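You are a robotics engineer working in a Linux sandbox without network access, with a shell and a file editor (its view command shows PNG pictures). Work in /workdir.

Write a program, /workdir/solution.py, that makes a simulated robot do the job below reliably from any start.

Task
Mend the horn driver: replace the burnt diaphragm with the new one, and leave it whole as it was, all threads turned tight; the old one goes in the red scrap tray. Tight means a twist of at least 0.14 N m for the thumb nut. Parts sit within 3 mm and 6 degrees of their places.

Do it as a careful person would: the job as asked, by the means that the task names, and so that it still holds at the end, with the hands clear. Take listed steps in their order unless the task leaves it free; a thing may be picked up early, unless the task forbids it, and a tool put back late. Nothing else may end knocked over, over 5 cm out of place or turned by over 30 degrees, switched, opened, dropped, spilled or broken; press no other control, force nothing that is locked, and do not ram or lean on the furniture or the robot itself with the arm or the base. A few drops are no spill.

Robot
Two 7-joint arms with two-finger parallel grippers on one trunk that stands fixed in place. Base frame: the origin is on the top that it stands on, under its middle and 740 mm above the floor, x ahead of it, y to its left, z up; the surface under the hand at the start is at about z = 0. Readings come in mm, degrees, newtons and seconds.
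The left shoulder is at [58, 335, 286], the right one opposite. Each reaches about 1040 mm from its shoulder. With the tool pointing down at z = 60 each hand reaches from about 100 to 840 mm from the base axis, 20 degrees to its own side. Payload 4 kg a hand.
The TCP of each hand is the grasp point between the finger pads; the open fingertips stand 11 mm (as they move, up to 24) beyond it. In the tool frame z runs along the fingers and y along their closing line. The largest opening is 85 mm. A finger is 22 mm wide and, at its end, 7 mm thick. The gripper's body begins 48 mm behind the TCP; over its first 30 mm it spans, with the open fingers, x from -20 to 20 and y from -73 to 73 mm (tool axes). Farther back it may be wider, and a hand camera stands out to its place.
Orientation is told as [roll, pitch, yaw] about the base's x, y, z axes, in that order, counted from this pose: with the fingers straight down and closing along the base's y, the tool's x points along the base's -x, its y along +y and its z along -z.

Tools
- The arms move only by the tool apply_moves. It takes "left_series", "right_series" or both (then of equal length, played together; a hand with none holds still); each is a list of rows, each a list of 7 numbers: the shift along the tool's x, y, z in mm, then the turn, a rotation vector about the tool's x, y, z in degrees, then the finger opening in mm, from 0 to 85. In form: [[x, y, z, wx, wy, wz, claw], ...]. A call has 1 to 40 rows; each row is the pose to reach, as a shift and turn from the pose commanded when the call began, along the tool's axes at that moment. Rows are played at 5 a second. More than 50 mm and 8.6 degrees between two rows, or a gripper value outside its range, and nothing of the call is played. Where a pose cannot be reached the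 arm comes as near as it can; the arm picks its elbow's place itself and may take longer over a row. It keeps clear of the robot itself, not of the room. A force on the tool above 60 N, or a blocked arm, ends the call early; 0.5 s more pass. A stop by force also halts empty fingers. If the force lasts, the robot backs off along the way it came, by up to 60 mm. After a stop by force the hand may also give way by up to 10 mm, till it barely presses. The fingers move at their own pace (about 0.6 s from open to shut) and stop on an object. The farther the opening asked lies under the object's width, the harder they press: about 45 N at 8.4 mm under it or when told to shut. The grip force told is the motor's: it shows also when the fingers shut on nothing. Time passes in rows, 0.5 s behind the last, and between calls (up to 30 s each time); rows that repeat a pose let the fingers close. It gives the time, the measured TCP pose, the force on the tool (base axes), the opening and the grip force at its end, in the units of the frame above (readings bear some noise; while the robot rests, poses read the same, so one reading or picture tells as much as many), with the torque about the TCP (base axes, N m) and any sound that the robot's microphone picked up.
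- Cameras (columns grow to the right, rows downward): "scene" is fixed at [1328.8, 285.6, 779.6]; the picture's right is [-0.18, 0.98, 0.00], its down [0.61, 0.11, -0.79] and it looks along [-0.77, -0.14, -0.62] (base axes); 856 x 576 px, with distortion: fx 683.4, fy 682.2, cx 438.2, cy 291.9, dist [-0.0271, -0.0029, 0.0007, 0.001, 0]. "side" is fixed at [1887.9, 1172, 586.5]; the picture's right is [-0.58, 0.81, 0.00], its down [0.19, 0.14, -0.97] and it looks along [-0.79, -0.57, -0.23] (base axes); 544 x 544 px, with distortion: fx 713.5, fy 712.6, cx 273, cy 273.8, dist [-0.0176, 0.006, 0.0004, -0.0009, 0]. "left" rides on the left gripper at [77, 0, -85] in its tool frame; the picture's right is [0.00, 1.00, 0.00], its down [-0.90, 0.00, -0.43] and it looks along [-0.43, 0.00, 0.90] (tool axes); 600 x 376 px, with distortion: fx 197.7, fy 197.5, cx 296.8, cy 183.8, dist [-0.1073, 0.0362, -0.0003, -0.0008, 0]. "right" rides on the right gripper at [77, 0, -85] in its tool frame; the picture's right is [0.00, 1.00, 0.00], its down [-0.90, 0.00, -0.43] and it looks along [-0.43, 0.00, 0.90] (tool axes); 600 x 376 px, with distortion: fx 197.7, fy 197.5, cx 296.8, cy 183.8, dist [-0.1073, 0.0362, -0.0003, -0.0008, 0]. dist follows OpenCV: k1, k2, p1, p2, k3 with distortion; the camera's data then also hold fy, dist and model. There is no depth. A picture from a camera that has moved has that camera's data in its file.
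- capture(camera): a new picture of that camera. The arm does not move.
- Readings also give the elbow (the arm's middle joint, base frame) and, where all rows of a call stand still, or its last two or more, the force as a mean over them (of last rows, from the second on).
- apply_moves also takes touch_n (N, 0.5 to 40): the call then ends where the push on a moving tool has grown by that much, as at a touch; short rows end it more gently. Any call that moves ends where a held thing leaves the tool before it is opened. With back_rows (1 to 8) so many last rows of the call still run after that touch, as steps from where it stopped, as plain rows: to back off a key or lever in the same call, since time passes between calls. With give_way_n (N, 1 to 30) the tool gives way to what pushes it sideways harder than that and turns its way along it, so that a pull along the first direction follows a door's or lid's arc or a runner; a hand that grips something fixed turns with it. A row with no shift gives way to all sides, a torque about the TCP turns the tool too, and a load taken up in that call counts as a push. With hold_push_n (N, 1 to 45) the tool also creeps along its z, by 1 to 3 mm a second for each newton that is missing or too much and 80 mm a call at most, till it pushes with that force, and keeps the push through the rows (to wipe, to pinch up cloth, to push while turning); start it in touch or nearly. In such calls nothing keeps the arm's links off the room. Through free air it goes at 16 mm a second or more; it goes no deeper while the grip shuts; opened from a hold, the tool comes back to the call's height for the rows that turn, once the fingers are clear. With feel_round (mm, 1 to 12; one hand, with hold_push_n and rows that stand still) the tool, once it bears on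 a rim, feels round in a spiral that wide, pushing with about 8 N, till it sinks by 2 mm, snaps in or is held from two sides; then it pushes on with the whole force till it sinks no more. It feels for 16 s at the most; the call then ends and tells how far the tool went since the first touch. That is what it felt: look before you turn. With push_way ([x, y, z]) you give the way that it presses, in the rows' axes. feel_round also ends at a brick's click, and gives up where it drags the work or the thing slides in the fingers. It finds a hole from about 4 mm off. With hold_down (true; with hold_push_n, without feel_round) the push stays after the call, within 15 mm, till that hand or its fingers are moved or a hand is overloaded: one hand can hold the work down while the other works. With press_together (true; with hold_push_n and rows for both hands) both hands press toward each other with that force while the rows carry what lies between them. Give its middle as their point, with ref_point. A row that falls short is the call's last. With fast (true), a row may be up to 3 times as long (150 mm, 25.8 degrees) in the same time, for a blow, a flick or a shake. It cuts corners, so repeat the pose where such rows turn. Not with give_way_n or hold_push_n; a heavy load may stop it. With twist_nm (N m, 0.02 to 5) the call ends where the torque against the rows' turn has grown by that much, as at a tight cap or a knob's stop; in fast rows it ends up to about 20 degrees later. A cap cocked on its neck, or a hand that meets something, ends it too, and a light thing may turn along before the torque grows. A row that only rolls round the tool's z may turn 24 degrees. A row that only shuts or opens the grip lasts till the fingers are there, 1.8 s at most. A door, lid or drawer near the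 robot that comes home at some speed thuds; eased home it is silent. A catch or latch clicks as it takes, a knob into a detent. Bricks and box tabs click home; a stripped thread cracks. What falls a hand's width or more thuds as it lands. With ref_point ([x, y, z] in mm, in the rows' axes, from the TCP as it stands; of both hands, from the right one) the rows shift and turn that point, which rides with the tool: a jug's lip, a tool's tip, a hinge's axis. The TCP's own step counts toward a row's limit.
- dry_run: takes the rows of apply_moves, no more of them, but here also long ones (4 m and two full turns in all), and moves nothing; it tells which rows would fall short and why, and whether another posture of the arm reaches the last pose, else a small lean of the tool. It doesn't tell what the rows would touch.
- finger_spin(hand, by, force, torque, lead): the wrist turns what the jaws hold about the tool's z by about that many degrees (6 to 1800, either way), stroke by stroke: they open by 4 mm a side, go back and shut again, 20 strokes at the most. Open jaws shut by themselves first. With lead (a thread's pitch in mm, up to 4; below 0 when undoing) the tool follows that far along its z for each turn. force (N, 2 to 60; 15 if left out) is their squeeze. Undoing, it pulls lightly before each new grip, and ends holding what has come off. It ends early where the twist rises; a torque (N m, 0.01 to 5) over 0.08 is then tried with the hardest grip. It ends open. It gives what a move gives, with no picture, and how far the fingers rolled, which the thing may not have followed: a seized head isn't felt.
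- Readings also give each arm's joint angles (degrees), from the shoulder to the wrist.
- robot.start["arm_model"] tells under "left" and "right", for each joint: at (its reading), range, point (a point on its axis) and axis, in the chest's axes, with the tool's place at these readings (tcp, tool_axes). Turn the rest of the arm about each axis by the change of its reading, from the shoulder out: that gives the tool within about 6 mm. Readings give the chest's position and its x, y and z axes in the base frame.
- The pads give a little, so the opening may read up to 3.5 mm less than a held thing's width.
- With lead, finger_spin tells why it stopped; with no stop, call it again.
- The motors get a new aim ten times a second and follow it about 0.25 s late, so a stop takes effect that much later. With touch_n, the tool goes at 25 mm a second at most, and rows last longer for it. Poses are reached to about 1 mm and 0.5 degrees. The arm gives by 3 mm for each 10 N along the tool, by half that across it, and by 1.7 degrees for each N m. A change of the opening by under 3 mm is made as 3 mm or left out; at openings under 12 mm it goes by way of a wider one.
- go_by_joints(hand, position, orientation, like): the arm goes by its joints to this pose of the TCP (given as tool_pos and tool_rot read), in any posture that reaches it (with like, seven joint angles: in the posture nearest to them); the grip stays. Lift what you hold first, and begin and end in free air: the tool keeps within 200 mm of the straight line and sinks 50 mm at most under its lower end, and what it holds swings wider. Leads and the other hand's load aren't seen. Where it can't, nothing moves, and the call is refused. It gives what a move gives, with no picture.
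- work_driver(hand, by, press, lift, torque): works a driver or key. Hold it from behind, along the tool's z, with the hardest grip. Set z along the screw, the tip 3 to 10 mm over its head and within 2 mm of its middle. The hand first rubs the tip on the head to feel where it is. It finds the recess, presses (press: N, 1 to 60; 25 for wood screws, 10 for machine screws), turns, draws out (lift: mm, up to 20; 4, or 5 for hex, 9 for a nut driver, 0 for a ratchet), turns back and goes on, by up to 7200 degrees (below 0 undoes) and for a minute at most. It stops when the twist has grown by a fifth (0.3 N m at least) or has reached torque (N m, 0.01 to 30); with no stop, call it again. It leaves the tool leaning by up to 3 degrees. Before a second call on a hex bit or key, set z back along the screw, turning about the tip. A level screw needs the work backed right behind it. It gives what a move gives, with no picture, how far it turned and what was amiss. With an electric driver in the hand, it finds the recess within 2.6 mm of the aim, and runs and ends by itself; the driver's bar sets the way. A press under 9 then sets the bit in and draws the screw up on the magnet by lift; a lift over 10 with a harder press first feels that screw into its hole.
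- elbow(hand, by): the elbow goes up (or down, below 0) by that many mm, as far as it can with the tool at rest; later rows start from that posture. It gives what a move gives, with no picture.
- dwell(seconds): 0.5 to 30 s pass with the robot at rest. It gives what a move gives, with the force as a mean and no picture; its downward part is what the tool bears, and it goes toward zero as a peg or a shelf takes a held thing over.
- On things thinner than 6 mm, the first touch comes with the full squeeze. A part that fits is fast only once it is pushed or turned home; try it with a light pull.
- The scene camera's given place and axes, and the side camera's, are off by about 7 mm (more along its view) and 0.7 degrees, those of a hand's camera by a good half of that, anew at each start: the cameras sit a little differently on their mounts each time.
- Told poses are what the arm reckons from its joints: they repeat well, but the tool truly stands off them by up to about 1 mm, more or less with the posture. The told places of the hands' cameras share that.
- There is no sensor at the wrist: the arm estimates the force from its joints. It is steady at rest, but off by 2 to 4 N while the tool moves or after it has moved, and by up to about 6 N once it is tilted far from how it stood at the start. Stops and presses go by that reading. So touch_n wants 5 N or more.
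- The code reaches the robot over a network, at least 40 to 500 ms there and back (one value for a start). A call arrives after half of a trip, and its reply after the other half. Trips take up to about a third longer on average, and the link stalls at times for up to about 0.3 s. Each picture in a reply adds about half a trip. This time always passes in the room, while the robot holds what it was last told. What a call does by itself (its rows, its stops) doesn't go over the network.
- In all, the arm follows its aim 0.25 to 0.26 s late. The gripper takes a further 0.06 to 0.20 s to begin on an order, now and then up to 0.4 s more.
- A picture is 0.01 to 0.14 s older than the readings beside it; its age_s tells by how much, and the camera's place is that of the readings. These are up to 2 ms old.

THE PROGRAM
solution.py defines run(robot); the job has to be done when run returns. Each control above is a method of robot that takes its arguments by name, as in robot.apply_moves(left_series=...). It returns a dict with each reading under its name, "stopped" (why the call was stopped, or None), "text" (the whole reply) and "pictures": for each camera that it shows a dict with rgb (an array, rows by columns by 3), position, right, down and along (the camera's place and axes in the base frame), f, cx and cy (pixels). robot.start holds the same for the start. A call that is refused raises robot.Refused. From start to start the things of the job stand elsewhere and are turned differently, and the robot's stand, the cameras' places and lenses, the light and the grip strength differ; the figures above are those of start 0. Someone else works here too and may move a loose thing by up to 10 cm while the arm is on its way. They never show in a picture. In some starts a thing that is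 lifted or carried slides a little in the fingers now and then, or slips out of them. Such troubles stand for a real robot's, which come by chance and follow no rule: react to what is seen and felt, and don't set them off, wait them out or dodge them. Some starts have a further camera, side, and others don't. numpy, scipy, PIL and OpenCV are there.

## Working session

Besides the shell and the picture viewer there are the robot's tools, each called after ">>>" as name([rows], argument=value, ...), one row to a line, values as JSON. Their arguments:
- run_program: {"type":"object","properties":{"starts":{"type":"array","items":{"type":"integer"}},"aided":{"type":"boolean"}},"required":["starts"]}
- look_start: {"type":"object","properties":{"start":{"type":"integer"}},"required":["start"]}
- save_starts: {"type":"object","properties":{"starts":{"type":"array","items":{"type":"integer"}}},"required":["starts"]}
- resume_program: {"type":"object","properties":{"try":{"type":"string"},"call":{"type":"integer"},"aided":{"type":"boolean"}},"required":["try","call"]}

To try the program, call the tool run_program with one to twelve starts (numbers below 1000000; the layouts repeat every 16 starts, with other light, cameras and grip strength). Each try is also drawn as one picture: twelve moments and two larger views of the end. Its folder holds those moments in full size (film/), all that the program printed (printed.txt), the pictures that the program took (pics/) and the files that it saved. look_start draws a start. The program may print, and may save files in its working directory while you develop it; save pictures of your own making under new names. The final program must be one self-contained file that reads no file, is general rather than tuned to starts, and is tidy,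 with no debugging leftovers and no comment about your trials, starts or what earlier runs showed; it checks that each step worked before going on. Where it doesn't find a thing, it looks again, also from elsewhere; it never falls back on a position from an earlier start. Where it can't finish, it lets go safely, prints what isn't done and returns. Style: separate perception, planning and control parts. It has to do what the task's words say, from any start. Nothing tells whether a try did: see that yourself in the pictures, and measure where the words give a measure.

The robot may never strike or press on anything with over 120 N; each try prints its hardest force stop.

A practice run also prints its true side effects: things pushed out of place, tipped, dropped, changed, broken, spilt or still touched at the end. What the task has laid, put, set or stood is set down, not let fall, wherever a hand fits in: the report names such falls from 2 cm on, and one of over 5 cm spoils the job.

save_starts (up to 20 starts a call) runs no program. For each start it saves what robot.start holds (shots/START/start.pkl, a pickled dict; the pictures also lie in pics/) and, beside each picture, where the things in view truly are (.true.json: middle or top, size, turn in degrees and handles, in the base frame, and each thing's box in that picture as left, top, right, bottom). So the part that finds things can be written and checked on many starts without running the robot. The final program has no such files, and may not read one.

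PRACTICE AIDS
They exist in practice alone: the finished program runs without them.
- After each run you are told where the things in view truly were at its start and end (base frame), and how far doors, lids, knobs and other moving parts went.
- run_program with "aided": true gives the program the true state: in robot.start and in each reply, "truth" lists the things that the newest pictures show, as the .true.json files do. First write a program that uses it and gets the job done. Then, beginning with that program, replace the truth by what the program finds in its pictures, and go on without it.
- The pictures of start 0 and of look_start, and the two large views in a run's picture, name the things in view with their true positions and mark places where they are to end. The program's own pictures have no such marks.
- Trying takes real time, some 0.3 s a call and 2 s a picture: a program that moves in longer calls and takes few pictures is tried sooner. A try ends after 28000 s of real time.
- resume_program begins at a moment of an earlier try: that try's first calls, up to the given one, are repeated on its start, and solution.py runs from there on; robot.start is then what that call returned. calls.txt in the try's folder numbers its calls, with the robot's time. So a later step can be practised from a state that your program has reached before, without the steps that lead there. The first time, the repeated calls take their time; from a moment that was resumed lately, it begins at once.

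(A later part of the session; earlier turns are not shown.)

```bash
cd /workdir && cat src/e_control.py; sed -n 1,250p src/f_job.py
```

```text
# ======================================================================================
# Control
# ======================================================================================

HOVER = 30.0  # how far above its working pose a hand comes and goes


class Slipped(Trouble):
    """The held part has left the fingers."""


class Link:
    """The robot and its newest readings."""

    def __init__(self, robot):
        self.robot, self.readings = robot, robot.start

    def call(self, control, **arguments):
        """Run a control; returns why it was stopped, or None."""
        try:
            self.readings = getattr(self.robot, control)(**arguments)
        except self.robot.Refused as refusal:
            raise Trouble(f'{control} was refused: {refusal}') from None
        return self.readings['stopped']


class Hand:
    """One arm with its gripper and camera."""
    ROW_SHIFT, ROW_TURN, ROW_ROLL, TOUCH, SQUEEZE = 45.0, 8.2, 23.9, 6.0, 8.8

    def __init__(self, link, side):
        self.link, self.side = link, side
        start = link.readings
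        chest = Frame(np.array(start['chest position'], float), np.array(start['chest axes'], float).T)
        self.reach = Reach(start['arm_model'][side], chest)
        self.sign = np.sign(self.reach.shoulder[1])
        self.camera = None
        self.claw = min(85.0, self.opening)
        self.load, self.hold = None, None  # the held part and its frame in the tool
        self.firm = True                   # whether the load still sits as it was taken

    def read(self, name):
        return np.array(self.link.readings[f'{self.side}_{name}'], float)

    @property
    def opening(self):
        return float(self.read('opening'))

    @property
    def frame(self):
        angles = Rotation.from_euler('xyz', self.read('tool_rot'), degrees=True)
        return Frame(self.read('tool_pos'), angles.as_matrix() @ TOOL_DOWN)

    @property
    def pose(self):
        frame = self.frame
        return pose_of(frame, self.reach.middle_yaw(frame.p) - self.sign * self.read('joint angles')[6])

    @property
    def load_frame(self):
        return self.frame @ self.hold

    def view(self):
        picture = self.link.robot.capture(camera=self.side)['pictures'][self.side]
        if self.camera is None:
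            self.camera = Camera(picture, self.frame)
        return View(picture, self.camera, self.frame, self.opening)

    def play(self, rows, **options):
        """Play rows; raises Slipped if the load is gone afterwards. Returns why it stopped, or None."""
        series = [[float(value) for value in row] for row in rows]
        stopped = self.link.call('apply_moves', **{f'{self.side}_series': series}, **options)
        if self.load and self.opening < self.load.kind.width - 5:
            part, self.load = self.load, None
            part.frame, part.lost = self.load_frame, True
            raise Slipped(f'the {part.name} slipped out of the fingers')
        return stopped

    def follow(self, waypoints, step=ROW_SHIFT, settle=2, **options):
        """Go straight from waypoint to waypoint. Returns why it stopped, or None."""
        poses, last = [], self.pose
        for waypoint in waypoints:
            if length(waypoint - last) > 0.05:
                poses += [*between([last, waypoint], step, self.ROW_TURN), waypoint]
            last = waypoint
        poses += [last] * settle
        base = self.frame
        for first in range(0, len(poses), 40):
            frames = [base.inverse() @ tool_frame(pose) for pose in poses[first:first + 40]]
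            stopped = self.play([[*f.p, *rotvec(f.R), self.claw] for f in frames], **options)
            if stopped:
                return stopped
            base = base @ frames[-1]
            if length(self.frame.p - base.p) > 10 or length(rotvec(self.frame.R.T @ base.R)) > 6:
                raise Trouble(f'the {self.side} hand fell short of {np.round(base.p)}')
        return None

    def go(self, waypoints, settle=2):
        stopped = self.follow(waypoints, settle=settle)
        if stopped:
            raise Trouble(f'the {self.side} hand was stopped on its way: {stopped}')

    def shift(self, vector, step, settle=0, **options):
        """Move by a vector (base axes) from the commanded pose. Returns why it stopped, or None."""
        count = int(np.clip(np.ceil(length(vector) / step), 1, 40 - settle))
        local = self.frame.R.T @ vector
        shares = [*np.arange(1, count + 1) / count] + [1] * settle
        return self.play([[*(local * share), 0, 0, 0, self.claw] for share in shares], **options)

    def jaws(self, opening):
        self.claw = float(np.clip(opening, 0, 85))
        self.play([[0, 0, 0, 0, 0, 0, self.claw]] * 2)

    def squeeze(self, kind):
        self.jaws(kind.width - self.SQUEEZE)

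    def feels(self, kind):
        """Whether the fingers have stopped at the width of such a part."""
        return abs(self.opening - kind.width) < 2.5

    def take_on(self, part):
        """Count the part between the fingers as the load; shutting them has centred it."""
        self.load, self.hold, self.firm = part, self.frame.inverse() @ part.frame, True
        self.hold.p[1] -= self.hold(0.75 * part.kind.height * UP)[1]

    def let_go(self):
        """Open the fingers a little and rise off the part."""
        self.load = None
        self.jaws(self.opening + 11)
        self.shift(HOVER * UP, 10, settle=1)

    def raise_elbow(self):
        """Bring the elbow back up where the wrist's turns have let it wander."""
        ideal = self.reach.joints(self.pose[None])[1][0]
        if length(ideal - self.read('elbow')) > 70:
            before = self.read('elbow')
            self.link.call('elbow', hand=self.side, by=float(ideal[2] - self.read('elbow')[2] + 15))
            note('elbow', ideal, before, self.read('elbow'))

    def sink_onto(self, pose, point=(0, 0, 0), within=0.8):
        """Come down to a pose, and again with a correction while a point of the tool misses its
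        place. Returns False if the tool met something on the way."""
        goal = tool_frame(pose)(point)
        if self.follow([pose], step=5, touch_n=self.TOUCH + 2):
            return False
        for _ in range(2):
            miss = (goal - self.frame(point)) * [1, 1, 0]
            note('sink', miss)
            if length(miss) < within:
                break
            rows = [self.frame.R.T @ (miss + z * UP) for z in (4, 8, 8, 4, 0, 0, 0)]
            self.play([[*row, 0, 0, 0, self.claw] for row in rows])
        return True

    def touch_down(self, height, early):
        """Go down until the tool bears on something, which is expected at this height of the TCP
        or up to early mm above it."""
        if self.pose[2] > height + early + 2:
            self.shift((height + early - self.pose[2]) * UP, 5, touch_n=self.TOUCH + 2)
        for _ in range(3):
            before = self.pose[2]
            stopped = self.shift((height - 6 - before) * UP, 1.6, settle=1, touch_n=self.TOUCH)
            note('touch', stopped, self.pose[2] - height, self.read('force'))
            if not stopped or self.pose[2] < height + 1.5 or before - self.pose[2] < 1:
                return

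    def feel_for_hole(self):
        self.play([[0, 0, 0, 0, 0, 0, self.claw]] * 3, hold_push_n=8, feel_round=3)

    def comes_free(self):
        """Pull lightly and see whether the tool rises; a part that holds is left as it was."""
        height, pull = self.frame.p[2], 6.5
        stopped = self.shift(pull * UP, 1.3, settle=1, touch_n=self.TOUCH)
        rise = self.frame.p[2] - height
        note('pull', stopped, rise, self.read('force'))
        if not stopped and rise > pull / 2:
            return True
        self.shift(-(rise if stopped else pull) * UP, 3, settle=1)
        return False

    def roll(self, angle, rate=ROW_ROLL, **options):
        """Turn the tool about its axis (above 0: clockwise from above). Returns why it stopped."""
        steps = np.linspace(0, angle, int(np.ceil(abs(angle) / rate)) + 1)[1:]
        return self.play([[0, 0, 0, 0, 0, step, self.claw] for step in steps], **options)

    def spin(self, angle, torque):
        """Turn the gripped nut clockwise until it holds a torque; the fingers end open.
        Returns whether it held."""
        stopped = self.link.call('finger_spin', hand=self.side, by=float(angle), force=20,
                                 torque=float(torque), lead=PITCH)
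        self.claw = self.opening
        return 'twist' in (stopped or '')

    def regrip(self, angle, rise, kind):
        """Open a little, roll back by an angle, follow the thread by rise and shut again."""
        wide, opening = kind.width + 9, kind.width - self.SQUEEZE
        steps = np.linspace(0, angle, int(np.ceil(abs(angle) / self.ROW_ROLL)) + 1)
        rows = [[0, 0, 0, 0, 0, step, wide] for step in steps]
        self.claw = opening
        return self.play(rows + [[0, 0, -rise, 0, 0, angle, claw] for claw in (wide, opening)])




class Arms:
    """Both hands, moved one at a time along planned routes."""
    SURVEY = {'right': ((330, -60, -10), (540, -80, -90), (580, -330, -90), (620, -330, -270), (350, -420, -180)),
              'left': ((300, 620, -90), (440, 380, -180), (560, 170, -270), (300, 130, -300))}

    def __init__(self, robot):
        link = Link(robot)
        self.hands = [Hand(link, 'right'), Hand(link, 'left')]
        self.planner, self.busy = None, None

    def survey_poses(self, hand):
        return [tool_pose((x, y, TRAVEL_HEIGHT), yaw) for x, y, yaw in self.SURVEY[hand.side]]

    def holder(self, part):
        return next((hand for hand in self.hands if hand.load is part), None)

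    def move(self, hand, pose):
        for other in self.hands:
            if other is not hand:
                self.park(other)
        self.busy = hand
        hand.go(self.planner.route(hand, pose))

    def park(self, hand):
        if span(hand.pose, hand.reach.parked) > 30:
            hand.go(self.planner.route(hand, hand.reach.parked))
            hand.raise_elbow()

    def withdraw(self):
        """Get the busy hand off whatever it was at; it keeps its load only if that comes along."""
        hand = self.busy
        if hand is None or hand.pose[2] > 150:
            return
        if hand.load and hand.shift(HOVER * UP, 5, touch_n=12):
            hand.load.frame, hand.load = hand.load_frame, None
        if not hand.load:
            hand.jaws(max(hand.claw, hand.opening + 9))
            hand.shift(HOVER * UP, 10, settle=1)


# ======================================================================================
# The job: looking
# ======================================================================================

class Sight:
    """Takes the cameras where they are needed and keeps the parts' frames up to date."""

    SOUGHT = ((closed_driver([True] * 3), 0.0), (TRAY, TRAY_FLOOR), (DIAPHRAGM, HOLDER_TOP))

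    def __init__(self, arms):
        self.arms = arms
        self.driver = Part('horn driver', OPEN_DRIVER)
        self.tray = Part('scrap tray', TRAY)
        self.new = Part('new diaphragm', DIAPHRAGM)
        self.old = Part('burnt diaphragm', DIAPHRAGM, seated=True)
        self.cover = Part('cover', COVER, seat=Frame.upright(PLATE_TOP * UP), seated=True)
        self.nuts = [Part(f'thumb nut {k + 1}', NUT, seat=Frame.upright(stud + FLANGE_TOP * UP), seated=True)
                     for k, stud in enumerate(STUDS)]
        self.parts = [self.driver, self.tray, self.new, self.old, self.cover, *self.nuts]
        self.false_leads = []
        self.table = self._survey()
        for part, sought in zip(self.parts, self.SOUGHT):
            places = self.table.candidates(*sought)
            if not places:
                raise Trouble(f'the {part.name} is not to be seen')
            part.frame, part.leads = Frame.upright(places[0]), places[1:]
            note('survey', part.name, places)
        self._place_driver(self.driver.frame, 0)
        self.planner = arms.planner = Planner(self.table, arms.hands, self.parts)
        self.planner.chart(self.driver, self.tray, self.new)

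    def _survey(self):
        """Look over the whole table from high up, with one hand after the other; and again from
        between those poses if a thing doesn't show."""
        right, left = self.arms.hands
        views = []

        def visit(hand, poses):
            for pose in poses:
                hand.go([pose])
                views.append(hand.view())

        for hand in (right, left):
            views.append(hand.view())
            hand.go([raised(hand.pose, TRAVEL_HEIGHT - hand.pose[2])], settle=0)
        tours = {hand: np.array(self.arms.survey_poses(hand)) for hand in (right, left)}
        visit(left, tours[left][:1])
        visit(right, tours[right])
        visit(left, tours[left][1:])
        for hand in (right, left):
            hand.camera.learn_wood([view for view in views if view.camera is hand.camera])
        table = Table(views)
        if not all(table.candidates(*sought) for sought in self.SOUGHT):
            for hand in (left, right):
                visit(hand, ((tours[hand][1:] + tours[hand][:-1]) / 2)[::-1])
            right.go([right.reach.parked])
            table = Table(views)
        for place in table.candidates(*self.SOUGHT[0])[:1]:
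            poses = [left.reach.camera_over(*overlook) for overlook in table.overlooks(place)]
            visit(left, [pose for pose in poses if pose is not None])
        return Table(views)

    def _follow_lead(self, part):
        """Take the next place where the survey saw its like for a part's. False if there is none."""
        if not part.leads:
            return False
        part.frame, part.leads, part.lost = Frame.upright(part.leads[0]), part.leads[1:], False
        self._place_driver(self.driver.frame)
        self.planner.chart(part)
        return True

    def _place_driver(self, frame, key=None):
        """Note the driver's frame and, if given, the key: the yaw of its red dot in that frame."""
        self.driver.frame = frame
        if key is not None:
            self.old.seat = self.new.seat = Frame.upright(PLATE_TOP * UP, key)
        for part in self.parts:
            if part.seated:
                risen = PITCH * min(part.turned, THREAD_TURN) / 360
                part.frame = frame @ part.seat @ Frame.upright(risen * UP)

    def floor_at(self, point):
        """The height of what a loose thing rests on at this place; None where that is not known."""
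        if span(point, self.driver.frame.p) < OPEN_DRIVER.radius + 5 or self.table.at(self.table.heights, point) > 0:
            return None
        return None if self.table.at(self.table.mat, point) else 0.0

    def look(self, hand, point, back, height, yaw):
        """A view of a point, past the hand's load; the load's place in the fingers is checked too."""
        self.arms.move(hand, self.planner.viewpoint(hand, point, back, height, yaw))
        view = hand.view()
        if not hand.load:
            return view
        hand.hold, hand.firm = in_fingers(view, hand.load.kind, hand.hold)
        return view.past(hand.load.kind.rounds, hand.load_frame)

    def calibrate(self, hand, part, kind):
        """Find the camera's true place on the hand by looking at one thing from several sides."""
        floor, middle_yaw = part.frame.p[2], hand.reach.middle_yaw(part.frame.p)
        side = 1 if hand.pose[3] > middle_yaw else -1
        views, frames = [], []
        for back, above, turned in ((45, 130, 100), (45, 35, 100), (45, 35, 0), (45, 35, -100), (0, 35, -100)):
            view = self.look(hand, part.frame.p, back, floor + max(kind.height, 30) + above, middle_yaw + side * turned)
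            frame = measure(self._past_twins(view, part), kind, part.frame, 25 if views else 130)
            if frame is None:
                part.lost = not views and not self._follow_lead(part) and part is not self.driver
                raise Trouble(f'the {part.name} is not where it was')
            part.frame = Frame.upright([*frame.p[:2], floor], frame.yaw)
            views.append(view)
            frames.append(frame)
        frame = calibrate(hand.camera, views, kind.shape, frames, floor)
        if frame is None:
            raise Trouble(f'the views of the {part.name} do not agree')
        part.frame, part.leads = Frame.upright([*frame.p[:2], floor], frame.yaw), ()

    def see_driver(self, hand, yaw):
        """Measure the driver from close by. Returns the view."""
        kind = closed_driver([nut.seated for nut in self.nuts]) if self.cover.seated else OPEN_DRIVER
        before = self.driver.frame
        if not hand.camera.calibrated:
            self.calibrate(hand, self.driver, kind)
            self._note_driver(self.driver.frame, before)
        load = hand.load.kind if hand.load else None
        back, height = {None: (45, 120), NUT: (45, 138), DIAPHRAGM: (60, 120), COVER: (95, 150)}[load]
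        misses = 0
        for _ in range(5):
            before = self.driver.frame
            view = self.look(hand, before.p, back, height + 60 * misses, yaw + 40 * misses)
            frame = measure(view, kind, before, 20) or measure(view, kind, before, 130)
            if frame is not None:
                self._note_driver(frame, before)
                if misses == 0 and span(frame.p, before.p) < 20:
                    return view
            misses = misses + 1 if frame is None else 0
        raise Trouble('the horn driver cannot be made out')

    def _note_driver(self, frame, before):
        """Keep the studs' numbers: the closed driver looks the same after a third of a turn."""
        key = 120 * np.round(wrap(frame.yaw - before.yaw) / 120)
        self._place_driver(frame @ Frame.upright([0, 0, 0], -key), None if self.cover.seated else key)

    def see_tray(self, hand, yaw):
        """Measure the tray. Returns the view."""
        for higher in (0, 0, 60, 120):
            before = self.tray.frame
            view = self.look(hand, before.p, 70, 135 + higher, yaw)
            frame = measure(view, TRAY, before, 130)
            if frame is not None:
                self.tray.frame, self.tray.leads = Frame.upright([*frame.p[:2], TRAY_FLOOR], frame.yaw), ()
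                if span(frame.p, before.p) < 30:
                    return view
        self._follow_lead(self.tray)
        raise Trouble('the scrap tray cannot be made out')

    def _past_twins(self, view, part):
        """The view without the other things that look like this one."""
        for other in self.parts:
            if other.kind is part.kind and other is not part and not other.lost:
                view = view.past(other.kind.rounds, other.frame)
        return view

    def _spot(self, view, part, reach):
        """Move a part's frame to where it shows within reach. Returns how far, or None if it doesn't."""
        centre, _, top = self.planner.bulk(part)
        near = np.array([*centre[:2], top - part.kind.height])
        place, score = spot(self._past_twins(view, part), part.kind, near, reach)
        note('spot', part.name, place, score)
        if score < 0.25:
            return None
        part.frame = Frame(part.frame.p + place - near, part.frame.R)
        return span(place, near)

    def _calibrate_for(self, hand, part):
        """Calibrate a hand's camera on this part, or on a surer one if it is small or has fallen."""
        if part.kind is NUT or part.found_anew:
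            part = min((self.driver, self.new), key=lambda sure: span(sure.frame.p, hand.reach.shoulder))
        if part is self.driver or part.seated:
            self.see_driver(hand, hand.reach.middle_yaw(part.frame.p))
        else:
            self.calibrate(hand, part, part.kind)

    def _recognise(self, views, part):
        """The frame of a loose part as it shows in two close views; None if it is not that part."""
        centre, _, top = self.planner.bulk(part)
        if part.kind is NUT:
            return recognise_nut(views, np.array([*centre[:2], top - 6]), self.floor_at)
        frame = recognise_disc(views, part.kind, part.frame, self.floor_at)
        if frame is not None and part.kind is DIAPHRAGM and is_burnt(views[0], frame) != (part is self.old):
            return None
        return frame

    def locate(self, hand, part, yaw):
        """Measure a part just before it is taken. Returns False if it has to be looked at anew."""
        if part.seated:
            self.see_driver(hand, yaw)
            return True
        if not hand.camera.calibrated:
            self._calibrate_for(hand, part)
        for turned in (0, 60, -60):
            centre, _, top = self.planner.bulk(part)
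            view = self.look(hand, centre, 50, top + 75, yaw + turned)
            moved = self._spot(view, part, 15)
            if moved is None or moved > 12:
                moved = self._spot(view, part, 130)
            if moved is None:
                continue
            if moved > 30:
                return False
```

```bash
cd /workdir && sed -n 250,621p src/f_job.py; cat src/z_dev.py src/z_hooks.py; cat /tmp/t.py
```

```text
                return False
            closer = self.look(hand, self.planner.bulk(part)[0], 0, top + 48, yaw + turned)
            frame = self._recognise([view, closer], part)
            if frame is not None:
                part.frame, part.found_anew, part.leads = frame, False, ()
                return True
        self.false_leads += [part.frame.p] * part.found_anew
        part.lost = not self._follow_lead(part)
        raise Trouble(f'the {part.name} is not where it was')

    def _lookouts(self, place):
        """Hands and poses to search from: first round a place, then over the whole table."""
        hands = sorted(self.arms.hands, key=lambda hand: abs(span(place, hand.reach.shoulder) - 450))
        for height, turned in ((200, 0), (230, 100), (230, -100)):
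            with suppress(Trouble):
                yield hands[0], self.planner.viewpoint(hands[0], place, 60, height,
                                                       hands[0].reach.middle_yaw(place) + turned)
        for hand in hands:
            for pose in self.arms.survey_poses(hand):
                yield hand, pose

    def search(self, part):
        """Look for a lost part until two views agree on it: on the table, the mat or the driver."""
        cells, feet, scores = self.table.cells, (0.0, TRAY_FLOOR, PLATE_TOP), []
        likely = (self.table.extent & (self.planner.heights < 70)) * (1 - 0.0005 * span(cells, part.frame.p))
        for place in self.false_leads:
            likely = likely * (span(cells, place) > 1.5 * part.kind.radius)
        likely = np.array([likely, likely * self.table.mat, likely * (span(cells, self.driver.frame.p) < 60)])
        for hand, pose in self._lookouts(part.frame.p * [1, 1, 0]):
            hand.claw = 85.0
            self.arms.move(hand, pose)
            view = self._past_twins(hand.view(), part)
            scores.append([self.table.likeness(view, part.kind, foot) for foot in feet])
            agreed = ndimage.gaussian_filter(np.sort(scores, 0)[-2:][0] * likely, (0, 0.7, 0.7))
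            note('search', part.name, agreed.max((1, 2)), [cells.reshape(-1, 3)[a.argmax()][:2] for a in agreed])
            if len(scores) > 1 and agreed.max() > 0.3:
                level, *cell = np.unravel_index(np.argmax(agreed), agreed.shape)
                part.frame = Frame.upright(cells[tuple(cell)] + feet[level] * UP, part.frame.yaw)
                part.lost, part.found_anew = False, True
                return
        self.false_leads = []
        raise Trouble(f'the {part.name} is nowhere to be seen')


# ======================================================================================
# The job: handling
# ======================================================================================

class Handling:
    """Takes, carries, sets down, fits and screws the parts."""
    TIGHT_TWIST = (0.18, 0.24)  # N m; the lower one where the fingers slip at the higher

    def __init__(self, arms, sight):
        self.arms, self.sight, self.planner = arms, sight, sight.planner

    def grasp(self, hand, part, pose):
        """Come down over a part and shut the fingers on it."""
        hand.claw = part.kind.gap
        self.arms.move(hand, raised(pose, HOVER))
        if not hand.sink_onto(pose):
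            raise Trouble(f'the fingers met something on their way down to the {part.name}')
        hand.squeeze(part.kind)
        note('grasp', part.name, hand.opening, hand.read('grasp_force'))
        if not hand.feels(part.kind):
            hand.jaws(part.kind.gap)
            raise Trouble(f'the fingers missed the {part.name}')

    def lift(self, hand, part):
        """Lift the part that the fingers are shut on."""
        part.seated = False
        hand.take_on(part)
        if hand.shift(HOVER * UP, 8, settle=1, touch_n=15):
            raise Trouble(f'the {part.name} is caught')

    def fetch(self, part, goal):
        """Bring a part into a hand that can put it at its goal, by way of the table if need be.
        Returns that hand, or None if the goal was any free spot and the part now stands on one."""
        fussy, seen_by = True, None
        for _ in range(12):
            hand = self.arms.holder(part)
            if hand is None:
                if part.lost:
                    self.sight.search(part)
                hand, pose, stops = self.planner.next_move(part, goal, self.arms.busy, fussy)
                if hand is not seen_by:
                    hand.claw = part.kind.gap
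                    seen_by = hand if self.sight.locate(hand, part, pose[3]) else None
                    continue
                self.grasp(hand, part, pose)
                self.lift(hand, part)
                if stops is None:
                    return hand
            elif hand.firm and goal.targets and self.planner.serves(hand, goal):
                return hand
            self.put_aside(hand, goal)
            if not goal.targets:
                return None
            fussy, seen_by = False, None
        raise Trouble(f'the {part.name} cannot be got hold of')

    def put_aside(self, hand, goal):
        """Set the load down on a free spot of the table within reach of the goal's hand."""
        part = hand.load
        for stops in self.planner.stopovers(part, {hand, goal.hand}, goal.near):
            pose = self.planner.put_pose(hand, stops) if stops else None
            if pose is not None:
                break
        else:
            raise Trouble(f'there is no free spot on the table for the {part.name}')
        place = (tool_frame(pose) @ hand.hold).p * [1, 1, 0]
        stops = [stop for stop in stops if span(stop.p, place) < 45]
        if length(pose[4:]) < 35:
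            view = self.sight.look(hand, place, 45 + part.kind.radius, 110, pose[3])
            if not is_bare(view, place, part.kind.radius + 20):
                self.planner.block(place, part.kind.radius + 20)
                raise Trouble(f'the spot chosen for the {part.name} is taken')
        self.set_down(hand, stops)

    def set_down(self, hand, targets):
        """Lower the load onto one of the targets until it rests, and let go."""
        part, pose = hand.load, self.planner.put_pose(hand, targets)
        if pose is None:
            raise Trouble(f'the {part.name} cannot be set down there')
        self.arms.move(hand, raised(pose, HOVER))
        hand.touch_down(pose[2], early=12)
        note('down', part.name, hand.pose[2] - pose[2], hand.read('force'))
        if hand.pose[2] > pose[2] + 12:
            self.planner.block(pose[:3], part.kind.radius + 20)
            raise Trouble(f'something lies under the {part.name}')
        resting = tool_frame(pose) @ hand.hold
        part.frame = Frame(np.array([*hand.load_frame.p[:2], resting.p[2]]), resting.R)
        hand.let_go()

    def fit(self, hand, yaw=None):
        """Put the load into its seat on the driver, with the tool at this yaw if it is a nut."""
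        part = hand.load

        def seat_pose():
            seat = self.sight.driver.frame @ part.seat
            if yaw is None:
                return hand.reach.pose(seat @ hand.hold.inverse())
            offset = tool_axes(tool_pose(seat.p, yaw)) @ hand.hold.p
            return tool_pose([*(seat.p - offset)[:2], THREAD_START - offset[2]], yaw)

        self.sight.see_driver(hand, seat_pose()[3])
        if not hand.firm:
            raise Trouble(f'the {part.name} has shifted in the fingers')
        pose = seat_pose()
        self.arms.move(hand, raised(pose, HOVER))
        hand.sink_onto(raised(pose, part.kind.entry + 5), hand.hold.p, within=0.4)
        hand.touch_down(pose[2], early=part.kind.entry + 5)
        note('fit', part.name, hand.pose[:3] - pose[:3], hand.read('force'))
        if hand.pose[2] > pose[2] + 2:
            hand.feel_for_hole()
            note('felt', part.name, hand.pose[:3] - pose[:3], hand.read('force'))
            hand.touch_down(pose[2], early=part.kind.entry + 5)
        if hand.pose[2] > pose[2] + 2.5:
            hand.firm = False
            raise Trouble(f'the {part.name} does not sink into its seat')

    def turner(self, nut):
        """The hand to turn a nut with, and the yaws between which it does."""
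        options = [(hand, *self.planner.sector(hand, nut)) for hand in self.arms.hands]
        hand, low, high, merit = max(options, key=lambda option: option[3] + 8 * (option[0] is self.arms.busy))
        note('turner', nut.name, [(o[0].side, *np.round(o[1:]).tolist()) for o in options])
        if not np.isfinite(merit):
            raise Trouble(f'no hand can turn {nut.name}')
        return hand, low, high

    def grasp_seated_nut(self, hand, nut, yaw):
        hand.claw = NUT.gap
        if not shows_nut(self.sight.see_driver(hand, yaw), nut.frame):
            nut.seated, nut.lost = False, True
            raise Trouble(f'{nut.name} is not on its stud')
        self.grasp(hand, nut, tool_pose(nut.frame(NUT.grip_height * UP), yaw))

    def regrip(self, hand, nut, angle):
        height = FLANGE_TOP + NUT.grip_height + PITCH * np.clip(nut.turned, 0, THREAD_TURN) / 360
        hand.regrip(angle, height - hand.pose[2], NUT)
        if not hand.feels(NUT):
            raise Trouble(f'the fingers lost {nut.name}')

    def unscrew(self, nut):
        """Turn a nut off its stud, stroke by stroke, and lift it. Returns the hand."""
        hand, low, high = self.turner(nut)
        self.grasp_seated_nut(hand, nut, low)
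        while nut.turned < 2 * THREAD_TURN:
            hand.roll(low - high)
            nut.turned += high - low
            note('undo', nut.turned, hand.pose, hand.read('force'), hand.read('wrist_torque'))
            if nut.turned > 0.95 * THREAD_TURN and hand.comes_free():
                nut.frame = Frame.upright(hand.frame(NUT.grip_height * UP))
                self.lift(hand, nut)
                return hand
            self.regrip(hand, nut, high - low)
        nut.turned = THREAD_TURN / 2
        raise Trouble(f'{nut.name} does not come off')

    def start_nut(self, hand, nut, low, high):
        """Put the held nut on its stud and turn it until the thread has caught."""
        self.fit(hand, high)
        hand.roll(high - low, hold_push_n=Hand.TOUCH)
        note('started', hand.pose, hand.read('force'), hand.read('wrist_torque'))
        if hand.comes_free():
            raise Trouble(f'the thread of {nut.name} has not caught')
        hand.load, nut.seated, nut.turned = None, True, THREAD_TURN - (high - low)
        self.regrip(hand, nut, low - high)

    def tighten(self, hand, nut, low, high):
        """Run a gripped nut down, and turn it home until it holds the twist twice in a row."""
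        held, resists = 0, False
        while held < 2 and nut.turned > -THREAD_TURN / 2:
            start = hand.pose[3]
            if resists or nut.turned < start - low + 120:
                resists = hand.spin(start - low, np.interp(nut.turned, (-600, -300), self.TIGHT_TWIST))
                held = (held + 1 if start - hand.pose[3] < 20 else 1) * resists
            else:
                resists = bool(hand.roll(start - low, twist_nm=0.4))
            nut.turned -= start - hand.pose[3]
            note('tighten', nut.turned, start - hand.pose[3], resists, held, hand.pose[:4])
            if held < 2:
                self.regrip(hand, nut, hand.pose[3] - high)
        hand.let_go()
        if held < 2 or nut.turned > THREAD_TURN / 4:
            nut.turned = nut.turned if held else THREAD_TURN
            self.unscrew(nut)
            raise Trouble(f'{nut.name} did not run down its thread')
        nut.turned = 0.0


# ======================================================================================
# The job: its steps
# ======================================================================================

class Repair:
    """The steps of the repair. Each can be begun again from whatever state it was left in."""
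    TRIES = 6

    def __init__(self, arms):
        self.arms, self.sight = arms, Sight(arms)
        self.handling = Handling(arms, self.sight)
        self.planner = self.sight.planner

    def steps(self):
        sight = self.sight
        return ([('measure the driver', self.meet_driver, sight.driver)]
                + [(f'take off {part.name}', self.take_off, part) for part in (*sight.nuts, sight.cover)]
                + [('put the burnt diaphragm in the tray', self.scrap, sight.old)]
                + [(f'fit the {part.name}', self.put_on, part) for part in (sight.new, sight.cover)]
                + [(f'screw on {nut.name}', self.screw_on, nut) for nut in sight.nuts]
                + [('check the driver', self.check_driver, sight.driver),
                   ('check the tray', self.scrap, sight.old)])

    def worker(self):
        """The hand that is best placed for work at the driver."""
        return max(self.arms.hands, key=lambda hand: np.nan_to_num(
            [self.planner.sector(hand, nut)[2] for nut in self.sight.nuts], neginf=-50).sum())

    def meet_driver(self, driver):
        hand = self.worker()
        self.sight.see_driver(hand, hand.reach.middle_yaw(driver.frame.p))
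        self.planner.keep_spot(self.sight.old, self.arms.hands, driver.frame.p)
        self.planner.keep_spot(self.sight.cover, [self.worker()], driver.frame.p)

    def take_off(self, part):
        driver = self.sight.driver
        if part.lost:
            self.sight.search(part)
        if part.seated and part.kind is NUT:
            self.handling.unscrew(part).raise_elbow()
        if self.arms.holder(part) or span(part.frame.p, driver.frame.p) < driver.kind.radius + part.kind.radius + 25:
            hand = self.arms.holder(part) or self.worker()
            self.handling.fetch(part, Goal(hand, driver.frame.p))

    def scrap(self, part):
        tray = self.sight.tray
        hand = min(self.arms.hands, key=lambda hand: span(tray.frame.p, hand.reach.shoulder))

        def in_tray():
            return tuple(tray.frame @ Frame.upright([0, 0, 0], yaw) for yaw in range(0, 360, 15))

        if part.lost or self.arms.holder(part) or span(part.frame.p, tray.frame.p) > 45:
            hand = self.handling.fetch(part, Goal(hand, part.frame.p, in_tray()))
            pose = self.planner.put_pose(hand, in_tray())
            self.sight.see_tray(hand, hand.pose[3] if pose is None else pose[3])
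            self.handling.set_down(hand, in_tray())
        view = self.sight.see_tray(hand, hand.reach.middle_yaw(tray.frame.p))
        frame = measure(view, DIAPHRAGM, Frame.upright(tray.frame.p, part.frame.yaw), 40)
        if frame is None:
            part.lost = True
            raise Trouble('the burnt diaphragm does not show in the tray')
        part.frame = frame

    def put_on(self, part):
        driver = self.sight.driver
        if not part.seated:
            hand = self.handling.fetch(part, Goal(self.worker(), driver.frame.p, (driver.frame @ part.seat,), True))
            self.handling.fit(hand)
            part.seated = True
            hand.let_go()
        hand = self.arms.busy
        try:
            view = self.sight.see_driver(hand, hand.pose[3])
            if part.kind is DIAPHRAGM and not shows_seated(view, part.frame):
                raise Trouble(f'the {part.name} does not sit in its place')
        except Trouble:
            part.seated = False
            raise

    def screw_on(self, nut):
        hand, low, high = self.handling.turner(nut)
        if nut.seated:
            self.handling.grasp_seated_nut(hand, nut, high)
        else:
            seat = self.sight.driver.frame @ nut.seat
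            targets = tuple(seat @ Frame.upright([0, 0, 0], yaw) for yaw in range(0, 360, 45))
            self.handling.fetch(nut, Goal(hand, seat.p, targets, True))
            self.handling.start_nut(hand, nut, low, high)
        self.handling.tighten(hand, nut, low, high)
        hand.raise_elbow()

    def check_driver(self, driver):
        hand = self.arms.busy
        view = self.sight.see_driver(hand, hand.pose[3])
        for nut in self.sight.nuts:
            if not shows_nut(view, nut.frame):
                nut.seated, nut.lost = False, True
                self.screw_on(nut)

    def attempt(self, step, part):
        """Do a step, and begin it again after a trouble."""
        for left in reversed(range(self.TRIES)):
            try:
                return step(part)
            except Trouble as trouble:
                note('TROUBLE', str(trouble))
                if not left:
                    raise
                print(f'{trouble}; trying again')
                with suppress(Trouble):
                    self.arms.withdraw()

    def leave(self):
        """Set down whatever is still held and take the hands away."""
        for hand in self.arms.hands:
            for _ in range(3):
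                with suppress(Trouble):
                    if hand.load:
                        self.handling.put_aside(hand, Goal(hand, hand.pose[:3]))
        for hand in self.arms.hands:
            with suppress(Trouble):
                self.arms.park(hand)


def run(robot):
    try:
        repair = Repair(Arms(robot))
    except Trouble as trouble:
        print(f'Nothing is done: {trouble}.')
        return
    steps = repair.steps()
    try:
        while steps:
            note('STEP', steps[0][0])
            repair.attempt(*steps[0][1:])
            steps.pop(0)
        print('The horn driver is mended.')
    except Trouble as trouble:
        print(f'Stopped, as {trouble}. Not done: {"; ".join(step[0] for step in steps)}.')
        with suppress(Trouble):
            repair.arms.withdraw()
    repair.leave()
import time as _time
_LOG = []
_CLOCK = [lambda: 0.0]
def _fmt(x):
    if isinstance(x, (str, type(None), bool, np.bool_)): return str(x)
    if isinstance(x, Frame): return f'F{np.round(x.p,2).tolist()} yaw {x.yaw:.1f} tilt {x.tilt:.1f}'
    try: return str(np.round(np.asarray(x, float), 2).tolist())
    except Exception: return str(x)
def note(*a):
    line = f'{_CLOCK[0]():7.1f} ' + ' '.join(_fmt(x) for x in a)
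    if globals().get('ECHO'): print(line)
    else:
        with open('log.txt', 'a') as f: f.write(line + '\n')

import pickle as _pickle, traceback as _tb
_VIEWS = []
def _truth(r):
    return '; '.join(f"{t['name'][:9]} {t.get('centre') or t.get('top')} {t.get('yaw')}".replace('.0','') for t in r.get('truth') or [] if t['name'][:5] not in ('teal ',) and 'leaflet' not in t['name'])
_call = Link.call
def _logged_call(self, control, **a):
    _CLOCK[0] = lambda: self.readings['t']
    s = _call(self, control, **a); _N[0] += 1
    txt = self.readings.get('text', '')
    if s or 'sound' in txt or 'short' in txt: note('   #%d' % _N[0], control, s, ' | '.join(l for l in txt.splitlines() if not re.match(r'(left|right|chest|t:)', l))[:260])
    return s
import re
_N = [0]
Link.call = _logged_call
def _view(self):
    r = self.link.robot.capture(camera=self.side); picture = r['pictures'][self.side]; _N[0] += 1
    if self.camera is None: self.camera = Camera(picture, self.frame)
    note('   #%d view %d' % (_N[0], len(_VIEWS)), self.side, self.pose[:4].round(), _truth(r))
    _VIEWS.append(dict(pic={k: (cv2.imencode('.png', v)[1] if k == 'rgb' else v) for k, v in picture.items()}, p=self.frame.p, R=self.frame.R, side=self.side, opening=self.opening,
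                       mount=(self.camera.mount.p, self.camera.mount.R), wood=self.camera.wood, calibrated=self.camera.calibrated, truth=r.get('truth'),
                       load=self.load and self.load.name, hold=self.load and (self.hold.p.copy(), self.hold.R.copy())))
    return View(picture, self.camera, self.frame, self.opening)
Hand.view = _view
_run = run
def run(robot):
    try: _run(robot)
    except Exception: note(_tb.format_exc()); raise
    finally:
        _pickle.dump(_VIEWS, open('views.pkl', 'wb')); print('t', _CLOCK[0]())

import io as _io, os as _os
class _Pk(_pickle.Pickler):
    def persistent_id(self, o):
        if o is _ROBOT[0]: return 'robot'
        if isinstance(o, (type, Kind)):
            for k in ('NUT','COVER','DIAPHRAGM','TRAY','OPEN_DRIVER'):
                if o is globals()[k]: return k
            if isinstance(o, type) and globals().get(o.__name__) is o and o.__module__ == Frame.__module__: return o.__name__
        return None
    def reducer_override(self, o):
        if isinstance(o, Table):
            return _copyreg._reconstructor, (Table, object, None), {k: v for k, v in o.__dict__.items() if k != 'views'}
        if isinstance(o, Link):
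            return _copyreg._reconstructor, (Link, object, None), dict(robot=o.robot, readings={k: v for k, v in o.readings.items() if k != 'pictures'})
        return NotImplemented
class _Up(_pickle.Unpickler):
    def persistent_load(self, k): return _ROBOT[0] if k == 'robot' else globals()[k]
import copyreg as _copyreg, gzip as _gzip
_ROBOT = [None]
_attempt = Repair.attempt
def _saving_attempt(self, step, part):
    k = [s[1:] for s in self.steps()].index((step, part)) if (step, part) != (self.scrap, self.sight.old) or not self.sight.cover.seated else 12
    note('   state', k, 'call', _N[0])
    self._n = _N[0]
    with _gzip.open(f'state{k}.pkl', 'wb', 1) as f: _Pk(f).dump(self)
    return _attempt(self, step, part)
Repair.attempt = _saving_attempt
_run2 = run
def run(robot):
    _ROBOT[0] = robot
    if globals().get('RESUME'):
        folder, k = RESUME
        rep = _Up(_gzip.open(f'/workdir/runs/{folder}/state{k}.pkl')).load(); _N[0] = rep._n
        _steps = Repair.steps; first = [True]
        def steps(self):
            s = _steps(self)
            if first: first.pop(); return s[k:globals().get('UNTIL')]
            return s
        Repair.steps = steps
        Arms.__init__ = lambda self, robot: None
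        Repair.__init__ = lambda self, arms: self.__dict__.update(rep.__dict__)
        _CLOCK[0] = lambda: rep.arms.hands[0].link.readings['t']
    _run2(robot)
exec(open('/workdir/dev/lib.py').read())
import re
for run in ('012_start10','012_start4','011_start0','010_start10'):
    vs=views_of(run); L=open(f'runs/{run}/log.txt').read().splitlines(); last=[]; n=0
    for l in L:
        m=re.search(r'view (\d+)',l)
        if m: last.append(int(m.group(1)))
        m=re.search(r'[\d.] nut \[.*?\] [\d.]+ \[(.*?)\]',l)
        if m and n<5:
            n+=1
            c=np.array(eval(m.group(1))); pair=[vs[i] for i in last[-2:]]
            t=min((t for t in pair[1].d['truth'] if t['name']=='thumb nut'),key=lambda t:span(t['centre'],c))
            print(run,t['centre'],end=' '); recognise_nut(pair,c+[1,2,2],lambda p:None if c[2]>40 or n%2 else 0.)
```

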